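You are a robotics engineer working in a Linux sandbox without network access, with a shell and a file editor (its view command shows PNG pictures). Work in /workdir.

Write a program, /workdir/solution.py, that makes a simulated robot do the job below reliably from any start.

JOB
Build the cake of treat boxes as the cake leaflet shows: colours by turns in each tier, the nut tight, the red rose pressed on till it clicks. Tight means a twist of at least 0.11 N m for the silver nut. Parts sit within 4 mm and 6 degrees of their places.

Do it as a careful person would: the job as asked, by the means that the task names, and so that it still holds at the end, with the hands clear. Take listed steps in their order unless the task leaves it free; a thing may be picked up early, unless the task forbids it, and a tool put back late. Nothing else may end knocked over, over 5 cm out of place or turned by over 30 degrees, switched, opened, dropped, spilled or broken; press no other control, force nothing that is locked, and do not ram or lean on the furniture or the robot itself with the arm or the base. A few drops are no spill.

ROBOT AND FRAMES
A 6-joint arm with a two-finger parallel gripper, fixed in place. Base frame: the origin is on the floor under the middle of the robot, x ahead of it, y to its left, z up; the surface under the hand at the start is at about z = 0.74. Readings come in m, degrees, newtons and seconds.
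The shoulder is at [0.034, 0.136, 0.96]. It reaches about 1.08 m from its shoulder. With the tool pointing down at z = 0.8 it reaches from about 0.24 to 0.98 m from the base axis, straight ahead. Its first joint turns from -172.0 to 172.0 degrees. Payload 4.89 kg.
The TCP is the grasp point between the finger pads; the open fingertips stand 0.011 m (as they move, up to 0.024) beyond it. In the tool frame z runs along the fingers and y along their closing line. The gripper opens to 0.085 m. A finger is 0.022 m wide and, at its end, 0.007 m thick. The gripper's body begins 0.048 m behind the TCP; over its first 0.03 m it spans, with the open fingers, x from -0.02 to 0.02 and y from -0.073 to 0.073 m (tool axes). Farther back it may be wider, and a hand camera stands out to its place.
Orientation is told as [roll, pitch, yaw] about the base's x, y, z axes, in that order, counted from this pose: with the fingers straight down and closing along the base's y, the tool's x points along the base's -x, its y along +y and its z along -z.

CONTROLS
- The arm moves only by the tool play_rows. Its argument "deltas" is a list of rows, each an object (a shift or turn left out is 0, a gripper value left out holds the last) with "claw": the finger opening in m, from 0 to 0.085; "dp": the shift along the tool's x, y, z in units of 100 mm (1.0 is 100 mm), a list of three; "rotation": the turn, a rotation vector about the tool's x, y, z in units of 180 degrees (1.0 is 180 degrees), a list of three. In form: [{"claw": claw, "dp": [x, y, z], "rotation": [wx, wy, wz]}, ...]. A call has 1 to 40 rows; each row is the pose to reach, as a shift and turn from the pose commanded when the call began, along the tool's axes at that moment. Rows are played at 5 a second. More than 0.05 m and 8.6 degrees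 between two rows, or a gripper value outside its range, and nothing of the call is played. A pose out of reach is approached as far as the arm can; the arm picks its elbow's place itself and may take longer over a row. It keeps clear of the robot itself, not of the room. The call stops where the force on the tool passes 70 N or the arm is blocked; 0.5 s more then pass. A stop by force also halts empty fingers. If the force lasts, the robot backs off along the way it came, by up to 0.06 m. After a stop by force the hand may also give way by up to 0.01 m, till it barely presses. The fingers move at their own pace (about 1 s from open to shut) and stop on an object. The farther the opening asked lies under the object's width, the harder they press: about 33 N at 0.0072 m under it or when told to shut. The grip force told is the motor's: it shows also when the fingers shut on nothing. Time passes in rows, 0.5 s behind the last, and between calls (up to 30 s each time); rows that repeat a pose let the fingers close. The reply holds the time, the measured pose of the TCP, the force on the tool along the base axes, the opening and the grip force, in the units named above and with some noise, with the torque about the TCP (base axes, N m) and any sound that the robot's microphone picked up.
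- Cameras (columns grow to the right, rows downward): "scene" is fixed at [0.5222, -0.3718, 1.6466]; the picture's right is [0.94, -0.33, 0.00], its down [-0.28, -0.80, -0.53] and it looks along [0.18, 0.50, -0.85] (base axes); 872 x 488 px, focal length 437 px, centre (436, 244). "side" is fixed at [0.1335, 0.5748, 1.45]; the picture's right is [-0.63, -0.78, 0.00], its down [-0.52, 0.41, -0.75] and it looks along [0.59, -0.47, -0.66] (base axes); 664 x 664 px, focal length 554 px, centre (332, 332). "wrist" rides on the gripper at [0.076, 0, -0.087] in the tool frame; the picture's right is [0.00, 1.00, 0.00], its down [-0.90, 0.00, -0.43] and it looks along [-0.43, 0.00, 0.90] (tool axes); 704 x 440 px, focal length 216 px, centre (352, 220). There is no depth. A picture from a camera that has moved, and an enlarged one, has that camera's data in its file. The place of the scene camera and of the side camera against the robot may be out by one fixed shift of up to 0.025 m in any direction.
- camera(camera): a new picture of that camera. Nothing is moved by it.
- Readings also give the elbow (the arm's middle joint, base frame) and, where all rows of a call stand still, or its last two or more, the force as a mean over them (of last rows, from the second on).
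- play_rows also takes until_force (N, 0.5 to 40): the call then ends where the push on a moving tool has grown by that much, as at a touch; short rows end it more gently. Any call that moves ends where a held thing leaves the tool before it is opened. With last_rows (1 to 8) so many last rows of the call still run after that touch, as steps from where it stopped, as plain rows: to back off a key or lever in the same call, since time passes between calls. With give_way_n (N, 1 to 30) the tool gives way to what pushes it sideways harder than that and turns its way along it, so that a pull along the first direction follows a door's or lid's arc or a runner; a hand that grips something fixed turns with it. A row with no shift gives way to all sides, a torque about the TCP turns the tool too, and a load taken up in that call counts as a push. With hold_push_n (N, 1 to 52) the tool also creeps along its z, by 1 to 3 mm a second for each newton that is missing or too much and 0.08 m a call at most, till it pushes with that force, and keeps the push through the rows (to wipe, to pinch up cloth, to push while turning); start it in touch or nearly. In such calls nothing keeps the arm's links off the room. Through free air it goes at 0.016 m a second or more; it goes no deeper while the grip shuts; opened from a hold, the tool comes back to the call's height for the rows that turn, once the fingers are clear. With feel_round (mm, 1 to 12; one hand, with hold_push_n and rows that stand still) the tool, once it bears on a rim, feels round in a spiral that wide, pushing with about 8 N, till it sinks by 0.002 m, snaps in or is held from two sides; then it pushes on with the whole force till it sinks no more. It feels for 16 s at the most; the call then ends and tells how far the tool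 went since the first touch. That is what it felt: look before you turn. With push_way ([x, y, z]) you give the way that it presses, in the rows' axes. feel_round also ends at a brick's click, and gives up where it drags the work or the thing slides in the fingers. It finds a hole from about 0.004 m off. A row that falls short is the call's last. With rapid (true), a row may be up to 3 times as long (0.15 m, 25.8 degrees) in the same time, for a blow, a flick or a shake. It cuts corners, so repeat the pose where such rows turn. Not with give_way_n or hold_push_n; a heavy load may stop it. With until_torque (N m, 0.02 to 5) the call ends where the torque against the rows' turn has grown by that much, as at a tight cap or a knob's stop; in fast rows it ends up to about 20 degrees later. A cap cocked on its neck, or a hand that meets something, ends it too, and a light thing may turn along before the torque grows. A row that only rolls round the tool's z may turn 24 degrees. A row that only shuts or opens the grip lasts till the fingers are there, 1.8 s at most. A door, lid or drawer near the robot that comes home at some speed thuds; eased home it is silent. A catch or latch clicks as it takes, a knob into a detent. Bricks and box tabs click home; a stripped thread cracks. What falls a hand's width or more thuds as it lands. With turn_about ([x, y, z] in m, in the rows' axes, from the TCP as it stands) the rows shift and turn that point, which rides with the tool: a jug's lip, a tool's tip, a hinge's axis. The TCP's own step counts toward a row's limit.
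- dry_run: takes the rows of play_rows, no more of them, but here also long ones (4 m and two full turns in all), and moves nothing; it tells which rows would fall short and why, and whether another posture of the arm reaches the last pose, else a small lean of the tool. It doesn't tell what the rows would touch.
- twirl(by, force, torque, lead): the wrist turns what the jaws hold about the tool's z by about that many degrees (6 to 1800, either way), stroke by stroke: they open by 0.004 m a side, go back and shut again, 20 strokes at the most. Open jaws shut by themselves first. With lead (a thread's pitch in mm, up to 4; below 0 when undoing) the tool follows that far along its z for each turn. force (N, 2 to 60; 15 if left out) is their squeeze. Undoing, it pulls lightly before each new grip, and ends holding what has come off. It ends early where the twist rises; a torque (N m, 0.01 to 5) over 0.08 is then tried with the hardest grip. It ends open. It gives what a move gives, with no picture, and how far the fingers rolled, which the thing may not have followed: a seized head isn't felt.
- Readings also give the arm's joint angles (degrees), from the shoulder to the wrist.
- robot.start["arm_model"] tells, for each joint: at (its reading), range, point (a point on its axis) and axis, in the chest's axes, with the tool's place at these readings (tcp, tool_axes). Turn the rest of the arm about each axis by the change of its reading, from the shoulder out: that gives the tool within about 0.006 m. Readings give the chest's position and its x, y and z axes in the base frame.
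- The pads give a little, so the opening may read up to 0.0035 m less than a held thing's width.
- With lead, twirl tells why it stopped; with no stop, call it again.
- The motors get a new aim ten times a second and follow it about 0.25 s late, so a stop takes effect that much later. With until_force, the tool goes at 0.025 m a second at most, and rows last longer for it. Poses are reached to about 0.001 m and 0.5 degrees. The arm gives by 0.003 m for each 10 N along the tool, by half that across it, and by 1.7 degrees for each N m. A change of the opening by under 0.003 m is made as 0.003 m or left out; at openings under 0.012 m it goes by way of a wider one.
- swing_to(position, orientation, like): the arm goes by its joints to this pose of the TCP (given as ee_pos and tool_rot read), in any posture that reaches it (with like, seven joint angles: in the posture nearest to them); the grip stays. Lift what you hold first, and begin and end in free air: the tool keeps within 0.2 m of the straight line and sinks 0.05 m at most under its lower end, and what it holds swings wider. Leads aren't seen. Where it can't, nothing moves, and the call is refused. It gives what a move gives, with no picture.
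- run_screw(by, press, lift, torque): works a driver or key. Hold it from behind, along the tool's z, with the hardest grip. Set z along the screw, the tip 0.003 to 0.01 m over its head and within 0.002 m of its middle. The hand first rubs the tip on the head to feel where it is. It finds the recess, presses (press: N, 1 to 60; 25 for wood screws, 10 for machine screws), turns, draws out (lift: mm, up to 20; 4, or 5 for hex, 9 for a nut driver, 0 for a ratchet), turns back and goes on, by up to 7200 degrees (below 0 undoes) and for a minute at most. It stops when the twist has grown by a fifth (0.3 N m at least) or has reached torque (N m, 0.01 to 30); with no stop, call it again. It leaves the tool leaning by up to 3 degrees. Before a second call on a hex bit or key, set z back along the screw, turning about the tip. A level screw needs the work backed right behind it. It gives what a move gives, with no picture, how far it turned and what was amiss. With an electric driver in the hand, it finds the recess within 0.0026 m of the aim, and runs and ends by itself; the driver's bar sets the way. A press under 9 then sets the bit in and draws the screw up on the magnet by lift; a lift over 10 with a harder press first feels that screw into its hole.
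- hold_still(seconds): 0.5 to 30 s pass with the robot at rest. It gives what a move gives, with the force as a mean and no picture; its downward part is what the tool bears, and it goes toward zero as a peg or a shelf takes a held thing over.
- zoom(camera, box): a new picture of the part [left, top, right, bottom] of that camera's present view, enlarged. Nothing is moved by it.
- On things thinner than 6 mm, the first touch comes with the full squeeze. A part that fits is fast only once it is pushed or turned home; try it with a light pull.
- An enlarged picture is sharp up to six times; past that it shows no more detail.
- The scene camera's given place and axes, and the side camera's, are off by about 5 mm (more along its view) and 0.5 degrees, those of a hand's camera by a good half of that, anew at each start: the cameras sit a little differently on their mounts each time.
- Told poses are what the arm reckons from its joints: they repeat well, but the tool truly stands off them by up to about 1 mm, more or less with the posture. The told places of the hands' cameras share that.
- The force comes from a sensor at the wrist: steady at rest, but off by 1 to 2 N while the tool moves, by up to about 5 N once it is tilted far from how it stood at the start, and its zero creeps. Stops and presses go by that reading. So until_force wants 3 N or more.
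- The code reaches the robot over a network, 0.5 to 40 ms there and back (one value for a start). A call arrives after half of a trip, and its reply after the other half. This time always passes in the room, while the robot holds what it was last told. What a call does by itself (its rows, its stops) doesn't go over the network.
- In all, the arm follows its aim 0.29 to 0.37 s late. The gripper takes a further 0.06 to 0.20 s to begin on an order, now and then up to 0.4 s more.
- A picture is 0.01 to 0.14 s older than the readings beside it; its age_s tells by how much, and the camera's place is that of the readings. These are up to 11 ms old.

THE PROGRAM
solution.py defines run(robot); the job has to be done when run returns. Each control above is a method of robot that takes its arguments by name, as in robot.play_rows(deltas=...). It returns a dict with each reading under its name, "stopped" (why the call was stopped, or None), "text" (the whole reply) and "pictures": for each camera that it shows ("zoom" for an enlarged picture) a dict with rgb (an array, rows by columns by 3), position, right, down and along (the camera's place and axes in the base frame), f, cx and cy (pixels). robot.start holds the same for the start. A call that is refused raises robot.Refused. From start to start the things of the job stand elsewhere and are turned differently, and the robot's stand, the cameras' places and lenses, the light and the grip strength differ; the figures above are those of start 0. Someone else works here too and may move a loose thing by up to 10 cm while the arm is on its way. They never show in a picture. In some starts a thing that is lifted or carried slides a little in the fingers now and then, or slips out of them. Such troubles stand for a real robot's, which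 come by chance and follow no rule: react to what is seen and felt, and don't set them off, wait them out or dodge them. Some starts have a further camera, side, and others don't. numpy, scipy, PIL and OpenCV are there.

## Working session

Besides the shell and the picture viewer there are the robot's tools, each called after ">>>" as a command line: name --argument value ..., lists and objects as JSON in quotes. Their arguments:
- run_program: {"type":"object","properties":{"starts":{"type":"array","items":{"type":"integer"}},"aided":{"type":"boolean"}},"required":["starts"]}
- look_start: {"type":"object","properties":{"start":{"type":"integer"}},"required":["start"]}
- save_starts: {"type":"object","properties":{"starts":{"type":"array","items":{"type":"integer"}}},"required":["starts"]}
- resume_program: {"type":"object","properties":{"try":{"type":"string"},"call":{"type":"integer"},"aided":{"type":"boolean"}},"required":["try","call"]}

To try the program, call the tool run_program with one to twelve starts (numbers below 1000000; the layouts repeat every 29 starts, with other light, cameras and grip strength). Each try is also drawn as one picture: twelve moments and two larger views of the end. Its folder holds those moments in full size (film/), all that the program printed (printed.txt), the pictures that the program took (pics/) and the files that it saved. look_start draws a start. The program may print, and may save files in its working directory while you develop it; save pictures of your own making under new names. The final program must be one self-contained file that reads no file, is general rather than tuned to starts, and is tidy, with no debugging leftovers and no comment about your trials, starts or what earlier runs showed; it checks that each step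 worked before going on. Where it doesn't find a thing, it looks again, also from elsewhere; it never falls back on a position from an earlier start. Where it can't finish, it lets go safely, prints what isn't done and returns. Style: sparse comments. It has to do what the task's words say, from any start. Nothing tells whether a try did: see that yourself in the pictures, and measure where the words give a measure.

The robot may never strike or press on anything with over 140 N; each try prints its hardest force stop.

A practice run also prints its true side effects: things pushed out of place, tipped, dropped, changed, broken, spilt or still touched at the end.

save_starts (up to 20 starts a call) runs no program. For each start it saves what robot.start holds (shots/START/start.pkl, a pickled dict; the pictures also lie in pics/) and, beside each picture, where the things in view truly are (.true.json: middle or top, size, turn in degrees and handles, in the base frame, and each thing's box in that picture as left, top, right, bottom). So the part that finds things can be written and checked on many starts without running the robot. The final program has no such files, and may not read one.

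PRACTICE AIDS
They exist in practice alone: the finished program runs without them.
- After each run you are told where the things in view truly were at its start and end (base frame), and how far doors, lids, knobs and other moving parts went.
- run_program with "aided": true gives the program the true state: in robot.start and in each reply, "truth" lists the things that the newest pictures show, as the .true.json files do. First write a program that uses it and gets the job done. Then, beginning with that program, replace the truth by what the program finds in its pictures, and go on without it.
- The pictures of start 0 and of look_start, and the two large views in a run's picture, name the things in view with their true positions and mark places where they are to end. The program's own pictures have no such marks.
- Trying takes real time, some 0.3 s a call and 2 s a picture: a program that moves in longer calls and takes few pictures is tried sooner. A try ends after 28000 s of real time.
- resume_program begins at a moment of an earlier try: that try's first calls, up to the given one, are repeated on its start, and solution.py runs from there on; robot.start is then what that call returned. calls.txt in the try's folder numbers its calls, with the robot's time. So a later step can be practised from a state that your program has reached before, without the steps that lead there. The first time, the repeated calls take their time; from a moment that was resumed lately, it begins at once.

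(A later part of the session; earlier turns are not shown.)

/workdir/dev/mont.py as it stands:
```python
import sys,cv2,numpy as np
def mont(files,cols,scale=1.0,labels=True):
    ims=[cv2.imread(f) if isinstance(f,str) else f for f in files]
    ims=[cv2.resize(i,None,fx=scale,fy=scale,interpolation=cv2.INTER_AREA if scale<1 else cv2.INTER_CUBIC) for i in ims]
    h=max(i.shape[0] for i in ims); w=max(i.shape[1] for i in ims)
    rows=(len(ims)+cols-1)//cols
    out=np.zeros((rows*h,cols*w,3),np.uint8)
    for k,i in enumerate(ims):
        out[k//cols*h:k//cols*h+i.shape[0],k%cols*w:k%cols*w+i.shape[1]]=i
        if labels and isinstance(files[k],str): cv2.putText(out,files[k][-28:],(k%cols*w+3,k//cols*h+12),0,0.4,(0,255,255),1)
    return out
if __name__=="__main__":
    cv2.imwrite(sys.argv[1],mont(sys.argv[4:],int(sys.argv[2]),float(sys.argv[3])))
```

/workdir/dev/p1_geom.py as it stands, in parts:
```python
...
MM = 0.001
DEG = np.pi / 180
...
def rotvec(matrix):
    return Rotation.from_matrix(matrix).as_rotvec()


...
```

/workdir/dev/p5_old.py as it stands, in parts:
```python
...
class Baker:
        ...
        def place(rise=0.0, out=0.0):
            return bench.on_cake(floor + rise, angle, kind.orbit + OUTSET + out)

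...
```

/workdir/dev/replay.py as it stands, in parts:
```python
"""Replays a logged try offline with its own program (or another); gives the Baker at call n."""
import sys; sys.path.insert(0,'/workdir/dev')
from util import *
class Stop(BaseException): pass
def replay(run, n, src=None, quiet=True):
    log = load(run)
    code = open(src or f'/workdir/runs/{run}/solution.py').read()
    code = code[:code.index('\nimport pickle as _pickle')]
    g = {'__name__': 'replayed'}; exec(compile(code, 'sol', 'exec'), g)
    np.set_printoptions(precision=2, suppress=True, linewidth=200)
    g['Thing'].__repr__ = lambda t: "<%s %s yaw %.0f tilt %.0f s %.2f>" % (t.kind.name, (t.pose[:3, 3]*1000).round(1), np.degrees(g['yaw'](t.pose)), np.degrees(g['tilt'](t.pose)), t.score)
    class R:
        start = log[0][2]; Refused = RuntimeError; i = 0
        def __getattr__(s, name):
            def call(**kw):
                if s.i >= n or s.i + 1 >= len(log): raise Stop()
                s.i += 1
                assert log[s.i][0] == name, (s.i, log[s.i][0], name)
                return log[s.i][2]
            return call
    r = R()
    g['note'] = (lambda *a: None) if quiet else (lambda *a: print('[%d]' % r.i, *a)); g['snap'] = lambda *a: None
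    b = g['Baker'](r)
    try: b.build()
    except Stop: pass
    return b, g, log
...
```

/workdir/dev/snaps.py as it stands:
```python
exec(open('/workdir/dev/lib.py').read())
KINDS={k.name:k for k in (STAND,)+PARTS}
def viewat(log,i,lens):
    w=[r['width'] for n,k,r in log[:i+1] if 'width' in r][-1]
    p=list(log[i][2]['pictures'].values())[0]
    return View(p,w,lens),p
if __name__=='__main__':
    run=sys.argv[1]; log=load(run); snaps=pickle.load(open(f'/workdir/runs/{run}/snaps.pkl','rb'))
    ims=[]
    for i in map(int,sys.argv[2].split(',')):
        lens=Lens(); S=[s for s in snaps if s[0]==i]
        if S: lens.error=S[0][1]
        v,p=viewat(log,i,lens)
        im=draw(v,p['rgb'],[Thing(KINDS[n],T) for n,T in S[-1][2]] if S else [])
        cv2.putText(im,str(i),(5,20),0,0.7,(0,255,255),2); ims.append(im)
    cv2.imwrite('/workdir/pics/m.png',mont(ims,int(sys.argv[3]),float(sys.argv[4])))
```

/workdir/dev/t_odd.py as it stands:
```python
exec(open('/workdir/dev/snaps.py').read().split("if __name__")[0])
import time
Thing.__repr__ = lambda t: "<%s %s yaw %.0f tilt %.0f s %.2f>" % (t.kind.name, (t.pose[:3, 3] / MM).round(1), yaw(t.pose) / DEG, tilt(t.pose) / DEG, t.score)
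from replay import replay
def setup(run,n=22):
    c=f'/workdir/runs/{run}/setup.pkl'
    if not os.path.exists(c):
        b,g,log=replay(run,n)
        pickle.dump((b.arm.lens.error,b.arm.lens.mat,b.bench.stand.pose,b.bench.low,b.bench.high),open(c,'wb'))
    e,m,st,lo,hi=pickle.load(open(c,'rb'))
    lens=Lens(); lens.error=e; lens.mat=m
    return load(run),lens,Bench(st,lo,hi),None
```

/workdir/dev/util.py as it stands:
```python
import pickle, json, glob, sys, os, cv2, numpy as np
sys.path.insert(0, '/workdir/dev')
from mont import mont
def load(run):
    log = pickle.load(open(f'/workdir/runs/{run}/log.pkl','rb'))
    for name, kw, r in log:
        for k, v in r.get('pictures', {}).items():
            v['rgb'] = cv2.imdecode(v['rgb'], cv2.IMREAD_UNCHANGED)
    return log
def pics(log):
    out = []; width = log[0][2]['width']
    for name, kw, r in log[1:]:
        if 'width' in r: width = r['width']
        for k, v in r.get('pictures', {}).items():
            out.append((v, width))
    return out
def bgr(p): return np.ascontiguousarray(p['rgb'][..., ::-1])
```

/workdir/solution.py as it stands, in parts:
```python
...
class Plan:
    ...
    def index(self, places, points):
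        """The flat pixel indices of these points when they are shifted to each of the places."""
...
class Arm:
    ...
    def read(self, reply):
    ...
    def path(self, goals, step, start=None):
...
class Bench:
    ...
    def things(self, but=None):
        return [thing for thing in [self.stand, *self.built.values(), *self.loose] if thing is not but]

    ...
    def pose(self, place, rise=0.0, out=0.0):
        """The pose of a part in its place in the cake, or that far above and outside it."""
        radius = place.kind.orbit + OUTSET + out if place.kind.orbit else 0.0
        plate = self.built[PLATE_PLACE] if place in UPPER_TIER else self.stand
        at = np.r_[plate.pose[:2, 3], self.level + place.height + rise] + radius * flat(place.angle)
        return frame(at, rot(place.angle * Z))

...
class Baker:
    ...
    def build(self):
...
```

View /workdir/pics/m.png

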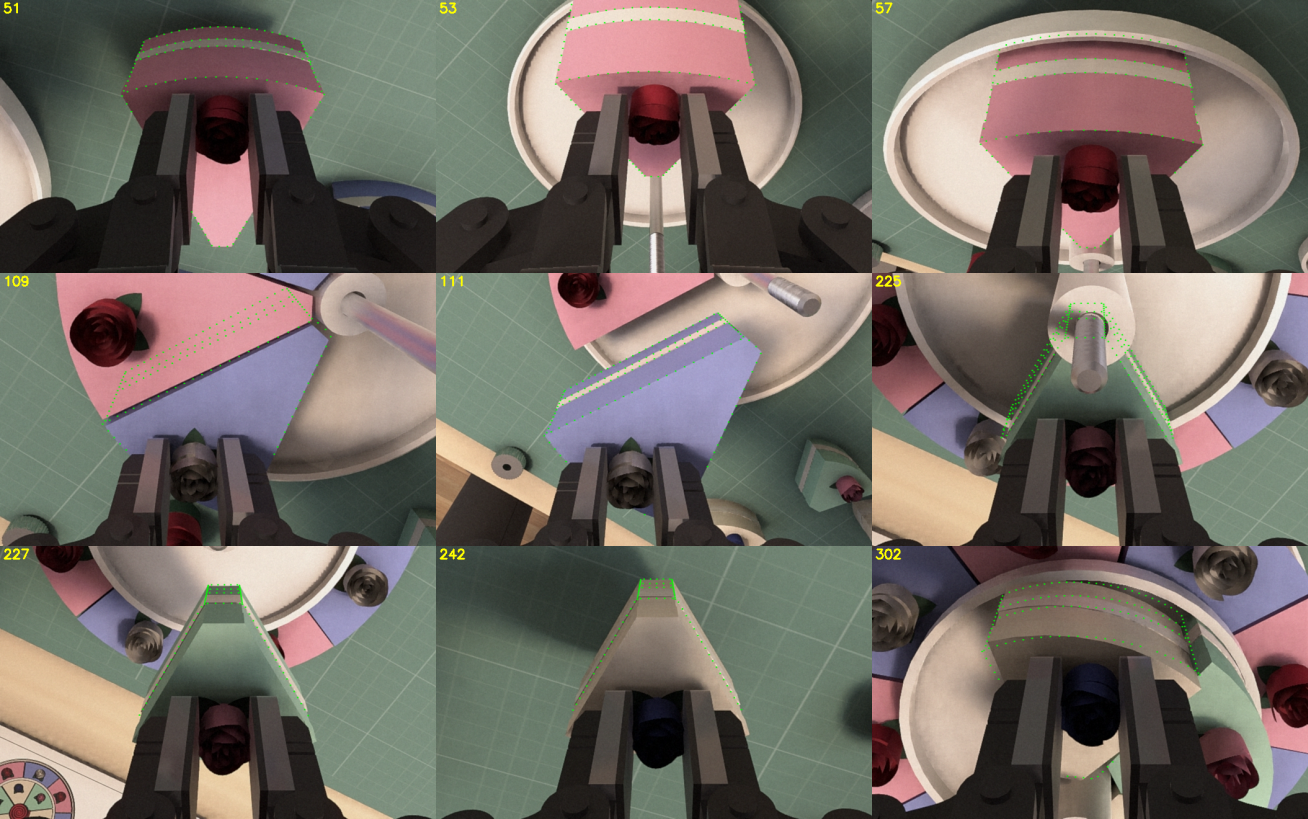

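```bash
cd /workdir; cat > dev/extract.py <<'E'
import sys; sys.path.insert(0,'/workdir/dev')
from util import *
import replay as RP, io, contextlib
def extract(run):
    log = load(run)
    code = open(f'/workdir/runs/{run}/solution.py').read()
    code = code[:code.index('\nimport pickle as _pickle')]
    g = {'__name__': 'replayed'}; exec(compile(code, 'sol', 'exec'), g)
    class R:
        start = log[0][2]; Refused = RuntimeError; i = 0
        def __getattr__(s, name):
            def call(**kw):
                if s.i + 1 >= len(log): raise RP.Stop()
                s.i += 1
                assert log[s.i][0] == name, (s.i, log[s.i][0], name)
                return log[s.i][2]
            return call
    r = R(); g['note'] = lambda *a: None; g['snap'] = lambda *a: None
    B = g['Baker']; ev = []
    T=lambda ts:[(t.kind.name,t.pose.copy()) for t in ts]
    i0,l0,c0,p0=B.inspect,B.let_go,B.check,B.pick
    def inspect(s):
        before=s.held.pose.copy(); things=T(s.bench.things()); i=r.i+1
        try: i0(s)
        finally: ev.append(('inspect',i,s.held.kind.name,before,s.held.pose.copy(),s.arm.pose.copy(),things))
    def let_go(s):
        ev.append(('let_go',r.i,s.held.kind.name,s.arm.pose.copy(),s.held.pose.copy())); return l0(s)
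    def check(s,place,views,tol):
        n=len(s.bench.loose); ok=c0(s,place,views,tol)
        t=s.bench.built.get(place) or (s.bench.loose[-1] if len(s.bench.loose)>n else None)
        ev.append(('check',r.i,place.kind.name,place.angle,len(views),None if t is None else t.pose.copy(),s.bench.pose(place))); return ok
    def pick(s,*a):
        ev.append(('pick',r.i)); return p0(s,*a)
    B.inspect,B.let_go,B.check,B.pick=inspect,let_go,check,pick
    b=B(r)
    try: b.build()
    except RP.Stop: pass
    pickle.dump(ev,open(f'/workdir/runs/{run}/events.pkl','wb'))
    pickle.dump((b.arm.lens.error,b.arm.lens.mat,b.bench.stand.pose,b.bench.low,b.bench.high),open(f'/workdir/runs/{run}/setup.pkl','wb'))
for run in sys.argv[1:]:
    try: extract(run); print(run,'ok')
    except Exception as e: print(run,'fail',repr(e)[:100])
E
export OMP_NUM_THREADS=1 OPENBLAS_NUM_THREADS=1
(python3 dev/extract.py 014_start4 014_start5 014_start6 014_start7 013_start2 > /tmp/e1.txt 2>&1 &
python3 dev/extract.py 014_start11 014_start14 014_start15 013_start3 014_start13  > /tmp/e2.txt 2>&1 ; wait); grep -h -E "ok|fail" /tmp/e1.txt /tmp/e2.txt
```

```text
014_start4 ok
014_start5 ok
014_start6 ok
014_start7 ok
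013_start2 ok
014_start11 ok
014_start14 ok
014_start15 ok
013_start3 ok
014_start13 ok
```

View /workdir/start0/pics/000_scene.png

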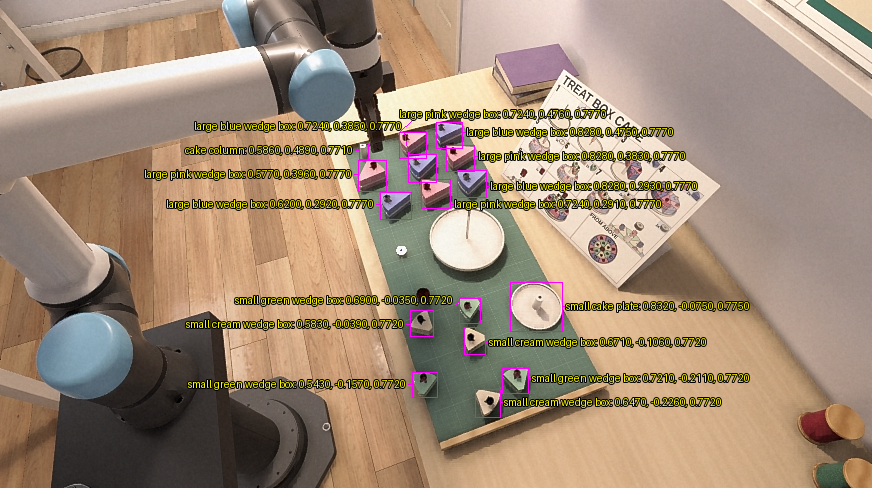

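```bash
cd /workdir; cat > dev/t_hand.py <<'E'
exec(open('/workdir/dev/t_odd.py').read())
RUNS='014_start4 014_start5 014_start6 014_start7 013_start2 014_start11 014_start14 014_start15 013_start3 014_start13'.split()
def cases():
    c='/tmp/cases.pkl'
    if os.path.exists(c): return pickle.load(open(c,'rb'))
    out=[]
    for run in RUNS:
        log,lens,bench,_=setup(run); ev=pickle.load(open(f'/workdir/runs/{run}/events.pkl','rb'))
        cur=[]
        for k,e in enumerate(ev):
            if e[0]=='pick': cur=[]
            if e[0]=='inspect': cur.append(e)
            if e[0]=='let_go':
                nxt=ev[k+1] if k+1<len(ev) else ('x',)
                true=inv(e[3])@nxt[5] if nxt[0]=='check' and nxt[4]==1 and nxt[5] is not None else None
                pics_=[]
                for x in cur:
                    w=[r['width'] for n,kk,r in log[:x[1]+1] if 'width' in r][-1]
                    pics_.append((x[1],list(log[x[1]][2]['pictures'].values())[0],w,x[6],x[4]))
                out.append(dict(run=run,kind=e[2],P0=cur[0][3],pics=pics_,true=true,err=lens.error,mat=lens.mat))
    pickle.dump(out,open(c,'wb')); return out
def diff(A,B,kind):
    D=inv(B)@A; ref=np.array([0,0,0.0])
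    return np.r_[D[:3,3]/MM,rotvec(D[:3,:3])/DEG]
if __name__=='__main__':
    C=cases(); print(len(C))
    for small in (0,1):
      for tipside in (0,1):
        rows=[];rows2=[]
        for c in C:
            k=KINDS[c['kind']]
            if c['true'] is None or not k.orbit or (k.height<0.05)!=small or (c['P0'][0,0]<0)!=tipside: continue
            rows.append(diff(c['P0'],c['true'],k)); rows2.append(diff(c['pics'][-1][4],c['true'],k))
        for r in (rows,rows2):
            r=np.array(r); print('small',small,'tipside',tipside,len(r),'med',np.median(r,0),'p80',np.percentile(abs(r),80,axis=0),'max',abs(r).max(0))
E
python3 dev/t_hand.py
```

```text
192
small 0 tipside 0 62 med [-0.36  0.02  0.14 -0.04 -0.04  0.41] p80 [0.9  0.79 0.82 0.44 0.31 0.86] max [15.09  1.56 11.17  0.95 23.21  3.2 ]
small 0 tipside 0 62 med [-0.47 -0.09 -0.01 -0.01 -0.07  0.11] p80 [0.69 0.4  0.55 0.3  0.26 0.7 ] max [1.44 1.21 1.05 0.56 0.74 1.26]
small 0 tipside 1 18 med [ 0.   -0.17  0.27 -0.14  0.03  0.31] p80 [0.58 0.67 0.54 0.64 0.56 0.95] max [0.85 1.97 0.72 1.65 1.43 2.96]
small 0 tipside 1 18 med [ 0.06  0.08  0.03  0.06 -0.01  0.24] p80 [0.41 0.35 0.55 0.36 0.51 0.46] max [0.56 0.7  1.33 0.71 1.03 1.14]
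small 1 tipside 0 37 med [-0.74  0.37  0.29  0.1   0.09  0.1 ] p80 [1.38 0.74 0.54 0.44 0.34 0.58] max [ 1.84  1.33  1.65  2.16  1.26 14.9 ]
small 1 tipside 0 37 med [-0.89 -0.02 -0.16  0.03 -0.01 -0.04] p80 [1.41 0.34 0.63 0.26 0.29 0.38] max [1.9  0.75 0.89 0.37 0.5  0.94]
small 1 tipside 1 24 med [-0.3  -0.27  1.77 -0.    7.18 -0.04] p80 [1.38 0.84 7.12 0.73 8.68 1.44] max [ 2.74  1.97  8.44  2.76 10.26  2.69]
small 1 tipside 1 24 med [ 0.32  0.3  -0.14  0.08  0.09  0.06] p80 [1.19 0.63 0.66 0.77 0.92 2.05] max [2.82 2.64 4.19 2.37 9.79 2.68]
```

```bash
cd /workdir; python3 - <<'E'
import pickle,glob
for d in sorted(glob.glob('runs/01[34]*')):
    log=pickle.load(open(d+'/log.pkl','rb'))
    o=[]
    for i,(n,k,r) in enumerate(log):
        if n=='twirl': o.append('%s/%s'%(r.get('fingers rolled'),r.get('strokes')))
        if 'until_torque' in k: o.append(('check',r['stopped'][:17],r['moment'][2],log[i-1][2]['moment'][2],round(r['tool_rot'][2]-log[i-1][2]['tool_rot'][2],1)))
    print(d[5:],o)
log=pickle.load(open('runs/014_start6/log.pkl','rb'))
for n,k,r in log:
    if n=='twirl': print(r['text'])
E
```

```text
013_start1 []
013_start2 ['900.0/7', '900.0/7', '378.0/5', ('check', 'stopped in row 3:', -0.07, 0.02, -0.3)]
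013_start3 ['900.0/7', '900.0/7', '377.0/5', ('check', 'stopped in row 2:', -0.04, 0.01, -0.2)]
014_start11 ['900.0/7', '900.0/7', '378.0/5', ('check', 'stopped in row 3:', -0.07, 0.01, -0.5)]
014_start13 ['900.0/7', '900.0/7', '359.0/5', ('check', 'stopped in row 3:', -0.04, 0.0, -0.4)]
014_start14 ['900.0/7', '900.0/7', '378.0/5', ('check', 'stopped in row 4:', -0.12, -0.01, -0.6)]
014_start15 ['900.0/7', '900.0/7', '353.0/5', ('check', 'stopped in row 4:', -0.1, 0.01, -0.4)]
014_start4 ['900.0/7', '900.0/7', '377.0/5', ('check', 'stopped in row 8:', -0.04, -0.04, -3.1)]
014_start5 ['900.0/7', '900.0/7', '379.0/5', ('check', 'stopped in row 4:', -0.08, -0.01, -1.7)]
014_start6 ['900.0/7', '900.0/7', '375.0/5', ('check', 'stopped in row 4:', -0.11, 0.01, -0.4)]
014_start7 ['900.0/7', '900.0/7', '354.0/5', ('check', 'stopped in row 3:', 0.0, 0.02, -0.2)]
clock: 821.4
ee_pos: [0.8481, 0.0805, 0.8988]
tool_rot: [-0.1, 0.2, -4.0]
contact_force: [0.8, 0.4, 0.2]
mean force: [0.69, 0.46, 0.14]
moment: [-0.03, 0.09, 0.01]
width: 0.0357
gripper_force: 0.1
joint angles: [-3.9, 46.1, 0.0, 60.7, 106.6, 90.1, 0.2]
elbow: [0.366, -0.014, 1.2551]
chest position: [-0.0, -0.0001, 0.9601]
chest axes: [[1.0, 0.0, 0.0], [0.0, 1.0, 0.0], [0.0, 0.0, 1.0]]
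fingers rolled: 900.0
strokes: 7
clock: 886.6
ee_pos: [0.8478, 0.0804, 0.8964]
tool_rot: [-0.3, -0.1, -3.7]
contact_force: [0.6, 0.4, -0.7]
mean force: [0.69, 0.37, -0.77]
moment: [-0.08, 0.05, 0.01]
width: 0.0357
gripper_force: 0.1
joint angles: [-3.8, 46.1, 0.0, 61.2, 107.4, 90.3, -0.2]
elbow: [0.3661, -0.013, 1.255]
chest position: [-0.0, -0.0001, 0.9601]
chest axes: [[1.0, 0.0, 0.0], [0.0, 1.0, 0.0], [0.0, 0.0, 1.0]]
fingers rolled: 900.0
strokes: 7
clock: 924.7
ee_pos: [0.8467, 0.0804, 0.8957]
tool_rot: [-0.1, 0.5, 38.8]
contact_force: [0.6, 0.5, 0.0]
mean force: [0.6, 0.57, -0.23]
moment: [-0.07, 0.06, 0.01]
width: 0.0354
gripper_force: 0.0
joint angles: [-3.8, 46.2, 0.0, 61.1, 106.9, 90.4, -42.6]
elbow: [0.3662, -0.013, 1.2541]
chest position: [-0.0, -0.0001, 0.9601]
chest axes: [[1.0, 0.0, 0.0], [0.0, 1.0, 0.0], [0.0, 0.0, 1.0]]
fingers rolled: 375.0
strokes: 5
stopped: the twist at the wrist rose to the torque asked for
```

```bash
cd /workdir && ls && ls dev runs | head -100 && wc -l dev/p*.py dev/hook.py && cat dev/mk.sh && cat dev/p1_geom.py
```

```text
dev
pics
runs
shots
solution.py
start0
dev:
base0.py
dims.py
dims2.py
dims3.py
exp.py
extract.py
hook.py
lib.py
mk.sh
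mont.py
p1_geom.py
p2_vis.py
p3_arm.py
p4_bench.py
p4_old.py
p5_build.py
p5_old.py
replay.py
res_nut.py
showlog.py
snaps.py
sum.py
t_crop.py
t_hand.py
t_mount.py
t_odd.py
t_odd1.py
t_odd2.py
t_replay.py
t_survey.py
tri.py
util.py
x0.pkl

runs:
002_start0
003_start0
004_start0
005_start11
005_start13
005_start14
005_start15
005_start17
005_start2
005_start6
005_start7
006_start0
007_start0
008_start0
009_start0
010_start0
011_start0
012_start0
013_start1
013_start2
013_start3
014_start11
014_start13
014_start14
014_start15
014_start4
014_start5
014_start6
014_start7
  257 dev/p1_geom.py
  345 dev/p2_vis.py
  137 dev/p3_arm.py
  117 dev/p4_bench.py
   79 dev/p4_old.py
  507 dev/p5_build.py
  312 dev/p5_old.py
   40 dev/hook.py
 1794 total
cd /workdir && cat dev/p1_geom.py dev/p2_vis.py dev/p3_arm.py dev/p4_bench.py dev/p5_build.py $1 dev/hook.py > solution.py && python3 -c "import solution"
"""Builds the two-tier cake of treat boxes that the leaflet shows.

Parts are found and measured by fitting their edges to pictures of the hand camera.
Poses are 4 x 4 matrices in the base frame; lengths are in m, angles in radians.
"""
import collections
import copy
import functools
import itertools

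import cv2
import numpy as np
from numpy.linalg import inv, norm
from scipy.spatial.transform import Rotation

MM = 0.001
DEG = np.pi / 180
X, Y, Z = np.eye(3)


# ---------------------------------------------------------------- poses

def rot(vector):
    return Rotation.from_rotvec(vector).as_matrix()


def rotvec(matrix):
    return Rotation.from_matrix(matrix).as_rotvec()


def frame(p=(0, 0, 0), R=np.eye(3)):
    T = np.eye(4)
    T[:3, :3], T[:3, 3] = R, p
    return T


def apply(T, points):
    return points @ T[:3, :3].T + T[:3, 3]


def shifted(T, by):
    return frame(T[:3, 3] + by, T[:3, :3])


def wrap(angle):
    return (angle + np.pi) % (2 * np.pi) - np.pi


def flat(angle):
    return np.array([np.cos(angle), np.sin(angle), 0.0])


def swing(axis):
    """The smallest turn that takes the vertical to this axis, as a rotation vector."""
    across = np.array([-axis[1], axis[0], 0.0])
    return across * np.arctan2(norm(across), axis[2]) / norm(across) if norm(across) > 1e-9 else np.pi * X * (axis[2] < 0)


def tilt(T):
    return norm(swing(T[:3, 2]))


def yaw(T):
    level = rot(-swing(T[:3, 2])) @ T[:3, :3]
    return np.arctan2(level[1, 0], level[0, 0])


def apart(A, B):
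    return norm(A[:2, 3] - B[:2, 3])


# ---------------------------------------------------------------- shapes

class Prism:
    """A convex prism along z, with sample points on the edges that show in a picture."""

    def __init__(self, outline, low, high, top=0.0, bottom=0.0, sides=0.0, rings=(), creases=True, hollow=None):
        self.hollow = hollow  # the radius and the floor's height of a dish
        side = np.roll(outline, -1, 0) - outline
        length = norm(side, axis=1)
        along = np.c_[side / length[:, None], np.zeros(len(side))]
        count = len(outline)
        self.normals = np.vstack([np.cross(along, Z), -Z, Z])
        self.offsets = np.r_[(self.normals[:count, :2] * outline).sum(1), -low, high]
        self.corners = np.vstack([np.c_[outline, np.full(count, z)] for z in (low, high)])
        ends = np.r_[0, np.cumsum(length)]
        step = np.clip(ends[-1] / 70, 1.6 * MM, 4.5 * MM)
        rows = []  # point, tangent, the two faces, sharp, weight
        for s in np.arange(step / 2, ends[-1], step):
            k = np.searchsorted(ends, s) - 1
            at = outline[k] + along[k, :2] * (s - ends[k])
            rows += [[*at, low, *along[k], k, count, creases, bottom],
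                     [*at, high, *along[k], k, count + 1, creases, top]]
        for k, z in itertools.product(range(count), np.arange(low + step / 2, high, step)):
            rows.append([*outline[k], z, *Z, k, (k - 1) % count, along[k] @ along[k - 1] < 0.9, sides])
        for radius, upper in rings:
            for a in np.linspace(0, 2 * np.pi, int(np.clip(radius / MM * 1.5, 24, 120)), endpoint=False):
                rows.append([*(radius * flat(a) + Z * (high if upper else low)), *flat(a + np.pi / 2),
                             count + upper, count + upper, 1, 1.0])
        self.samples = np.array([row for row in rows if row[9] > 0], float).reshape(-1, 10)

    def edges(self, eye):
        s = self.samples
        height = self.normals @ eye - self.offsets
        a, b = height[s[:, 6].astype(int)], height[s[:, 7].astype(int)]
        return s[np.where(s[:, 8] > 0, np.maximum(a, b) > 0.07 * norm(eye), a * b < 0)]

    def hides(self, points, eye):
        start = points @ self.normals.T - self.offsets + 0.5 * MM
        rate = (eye - points) @ self.normals.T
        cross = -start / np.where(np.abs(rate) < 1e-12, 1e-12, rate)
        return np.where(rate < 0, cross, 0).max(1).clip(0) < np.where(rate >= 0, cross, 1).min(1).clip(None, 1)

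    def distance(self, points):
        gap = (points @ self.normals.T - self.offsets).max(1)
        if self.hollow:
            gap = np.maximum(gap, np.minimum(self.hollow[0] - norm(points[:, :2], axis=1), points[:, 2] - self.hollow[1]))
        return gap


def drum(radius, low, high, **drawn):
    angles = np.linspace(0, 2 * np.pi, 96 if radius > 0.03 else 40, endpoint=False)
    return Prism(radius * 1.0005 * np.c_[np.cos(angles), np.sin(angles)], low, high, **drawn)


def block(x, y, z):
    return Prism(np.array([[x[0], y[0]], [x[1], y[0]], [x[1], y[1]], [x[0], y[1]]]), *z)


class Kind:
    """A kind of part. Its origin is on its underside, below the place where it is gripped."""

    def __init__(self, name, solids, patches, width=0.0, grip=0.0, ledge=0.0, trim=(), count=1, orbit=None):
        self.name, self.solids, self.trim, self.count = name, solids, list(trim), count
        self.width, self.grip = width, grip  # the width gripped and the fingertips' height
        self.ledge = ledge  # the fingers stay above this height
        self.orbit = orbit  # a box's origin is this far from the cake's axis; None for round parts
        self.patches = {colour: np.array(rows, float) for colour, rows in patches.items()}  # point, normal
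        self.corners = np.vstack([solid.corners for solid in solids])
        self.surface = np.vstack([self.corners] + [solid.samples[:, :3] for solid in solids])[::2]
        self.height = self.corners[:, 2].max()
        self.middle = (self.corners.min(0) + self.corners.max(0)) / 2
        self.radius = norm(self.corners - self.middle, axis=1).max()

    def edges(self, eye):
        """Points, tangents and weights of the edges seen from eye, in the part's frame."""
        found = []
        for piece in self.solids + self.trim:
            s = piece.edges(eye)
            for other in self.solids:
                if other is not piece and len(s):
                    s = s[~other.hides(s[:, :3], eye)]
            found.append(s)
        s = np.vstack(found)
        return s[:, :3], s[:, 3:6], s[:, 9]

    def hides(self, points, eye):
        return np.any([solid.hides(points, eye) for solid in self.solids], 0)

    def colours(self, eye):
        """For each colour, the points seen from eye that should show it."""
        seen = {}
        for colour, rows in self.patches.items():
            rows = rows[((eye - rows[:, :3]) * rows[:, 3:]).sum(1) > 0.35 * norm(eye)]
            points = rows[:, :3]
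            points = points[~self.hides(points, eye)]
            if len(points):
                seen[colour] = points
        return seen

    def distance(self, points):
        return np.min([solid.distance(points) for solid in self.solids], 0)


def face_patch(radius, z, up=1, count=8):
    return [[*(radius * flat(a) + z * Z), *(up * Z)] for a in np.arange(count) * 2 * np.pi / count]


def wall_patch(radius, *heights):
    return [[*(radius * flat(a) + z * Z), *flat(a)] for a in np.arange(12) * np.pi / 6 for z in heights]


def wedge(name, colour, bloom, slices, outer, high, orbit, handle):
    half = np.pi / slices

    def outline(inset):
        gap, radius, tip = 0.45 * MM + inset, outer - inset, 9.75 * MM + inset
        reach = half - np.arcsin(gap / radius)
        nose = tip * np.tan(half) - gap / np.cos(half)
        arc = [radius * flat(a)[:2] for a in np.linspace(-reach, reach, 15)]
        return np.array([[tip, -nose], *arc, [tip, nose]]) - [orbit, 0]

    body = Prism(outline(0.35 * MM), 0, high - 0.2 * MM, bottom=0.4, sides=0.4)
    lid = Prism(outline(0), high - 5 * MM, high, top=1.0)
    ribbon = Prism(outline(0.1 * MM), 0.3 * high, 0.3 * high + 6 * MM, top=0.3, bottom=0.3)
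    ribbon.samples[:, 7] = ribbon.samples[:, 6]
    grid = np.array([[x, y, high - 2.5 * MM] for x in np.arange(-orbit, outer - orbit, outer / 14)
                     for y in np.arange(-5, 6) * outer / 14])
    grid = grid[(grid @ lid.normals[:-2].T - lid.offsets[:-2]).max(1) < -3 * MM]
    skin = [[x, y, high, *Z] for x, y, _ in grid if np.hypot(x, y) > handle + 3 * MM]
    skin += [[x, y, 0, *-Z] for x, y, _ in grid[::2]]
    for *at, _, face, _, _, _ in lid.samples[::4, [0, 1, 2, 6, 7, 8, 9]]:
        skin += [[*at, z * high, *lid.normals[int(face)]] for z in (0.15, 0.75)]
    marks = face_patch(0.4 * handle, high + 15 * MM, count=5) + wall_patch(handle, high + 7 * MM)
    return Kind(name, [body, lid, drum(handle, high, high + 15 * MM)], {colour: skin, bloom: marks},
                2 * handle, high + 2 * MM, high, [ribbon], slices // 2, orbit)


FLOOR, RIM, ROD_TOP, SMALL_FLOOR = 26 * MM, 32 * MM, 144 * MM, 3 * MM

STAND = Kind("large plate", [drum(88.05 * MM, 22.5 * MM, RIM, top=1.0, bottom=0.3, rings=[(83.95 * MM, True)],
                                  hollow=(83.95 * MM, FLOOR)),
                             drum(3 * MM, FLOOR, ROD_TOP, sides=2.0), drum(60 * MM, 0, 22.5 * MM)],
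             {"white": face_patch(70 * MM, RIM, count=16) + face_patch(40 * MM, RIM)})
OUTLINE = Kind("large plate", [drum(88.2 * MM, 22.5 * MM, RIM, top=1.0, bottom=1.0, creases=False)], {})
COLUMN = Kind("column", [drum(9 * MM, 0, 43 * MM, top=1.0, bottom=0.5, sides=0.7,
                              rings=[(3.5 * MM, True), (3.5 * MM, False)])],
              {"white": face_patch(6.2 * MM, 43 * MM) + face_patch(6.2 * MM, 0, -1)
               + wall_patch(9 * MM, 6 * MM, 16 * MM, 27 * MM, 37 * MM)}, 18 * MM, 27 * MM)
PLATE = Kind("small plate", [drum(56 * MM, 0, 9 * MM, top=1.0, bottom=0.3, rings=[(53.5 * MM, True)],
                                  hollow=(53.5 * MM, SMALL_FLOOR)),
                             drum(9 * MM, 9 * MM, 50 * MM, top=0.7, sides=0.3, rings=[(3.5 * MM, True)])],
             {"white": face_patch(42 * MM, 9 * MM, count=12) + face_patch(42 * MM, 0, -1, 12)
              + face_patch(6.2 * MM, 50 * MM)}, 18 * MM, 30 * MM, 9 * MM)
NUT = Kind("silver nut", [drum(11.8 * MM, 2 * MM, 12 * MM, top=1.0, bottom=0.3, sides=0.2, rings=[(3.3 * MM, True)]),
                          drum(6 * MM, 0, 2 * MM)],
           {"steel": face_patch(7.5 * MM, 12 * MM) + face_patch(7.5 * MM, 0, -1)}, 23.6 * MM, 2 * MM)
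ROSE = Kind("red rose", [drum(14 * MM, 0, 11 * MM, top=1.0, bottom=1.0, sides=1.0),
                         drum(14.2 * MM, 11 * MM, 28 * MM, top=0.15, sides=0.15)],
            {"red": face_patch(5 * MM, 28 * MM) + face_patch(10 * MM, 28 * MM) + wall_patch(14.2 * MM, 15 * MM, 21 * MM),
             "leaf": wall_patch(14 * MM, 3 * MM, 6 * MM) + face_patch(9 * MM, 0, -1)}, 30.4 * MM, 3 * MM)
PINK = wedge("large pink box", "pink", "red", 8, 82.3 * MM, 40 * MM, 68 * MM, 9 * MM)
BLUE = wedge("large blue box", "blue", "ivory", 8, 82.3 * MM, 40 * MM, 68 * MM, 9 * MM)
GREEN = wedge("small green box", "green", "coral", 6, 51.8 * MM, 30 * MM, 39 * MM, 8 * MM)
CREAM = wedge("small cream box", "cream", "navy", 6, 51.8 * MM, 30 * MM, 39 * MM, 8 * MM)

# Ranges of log(red / green) and log(blue / green), counted from the mat's colour.
COLOURS = {"mat": (-0.08, 0.05, -0.05, 0.07), "green": (-0.08, 0.09, -0.07, 0.05), "blue": (0.05, 0.22, 0.25, 0.55),
           "pink": (0.28, 0.75, 0.12, 0.28), "cream": (0.18, 0.33, -0.08, 0.06), "white": (0.1, 0.3, 0.02, 0.17),
           "ivory": (0.15, 0.45, -0.2, 0.17), "steel": (0.09, 0.4, -0.06, 0.18), "red": (0.8, 3.0, 0.0, 0.7),
           "coral": (0.5, 1.5, 0.05, 0.5), "navy": (-0.05, 0.35, 0.33, 1.5), "leaf": (-0.8, 0.0, -0.35, 0.02)}


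class Thing:
    def __init__(self, kind, pose, score=1.0):
        self.kind, self.pose, self.score = kind, pose, score

    @property
    def middle(self):
        return apply(self.pose, self.kind.middle)

    @property
    def corners(self):
        return apply(self.pose, self.kind.corners)

    def distance(self, points):
        return self.kind.distance(apply(inv(self.pose), points))
```

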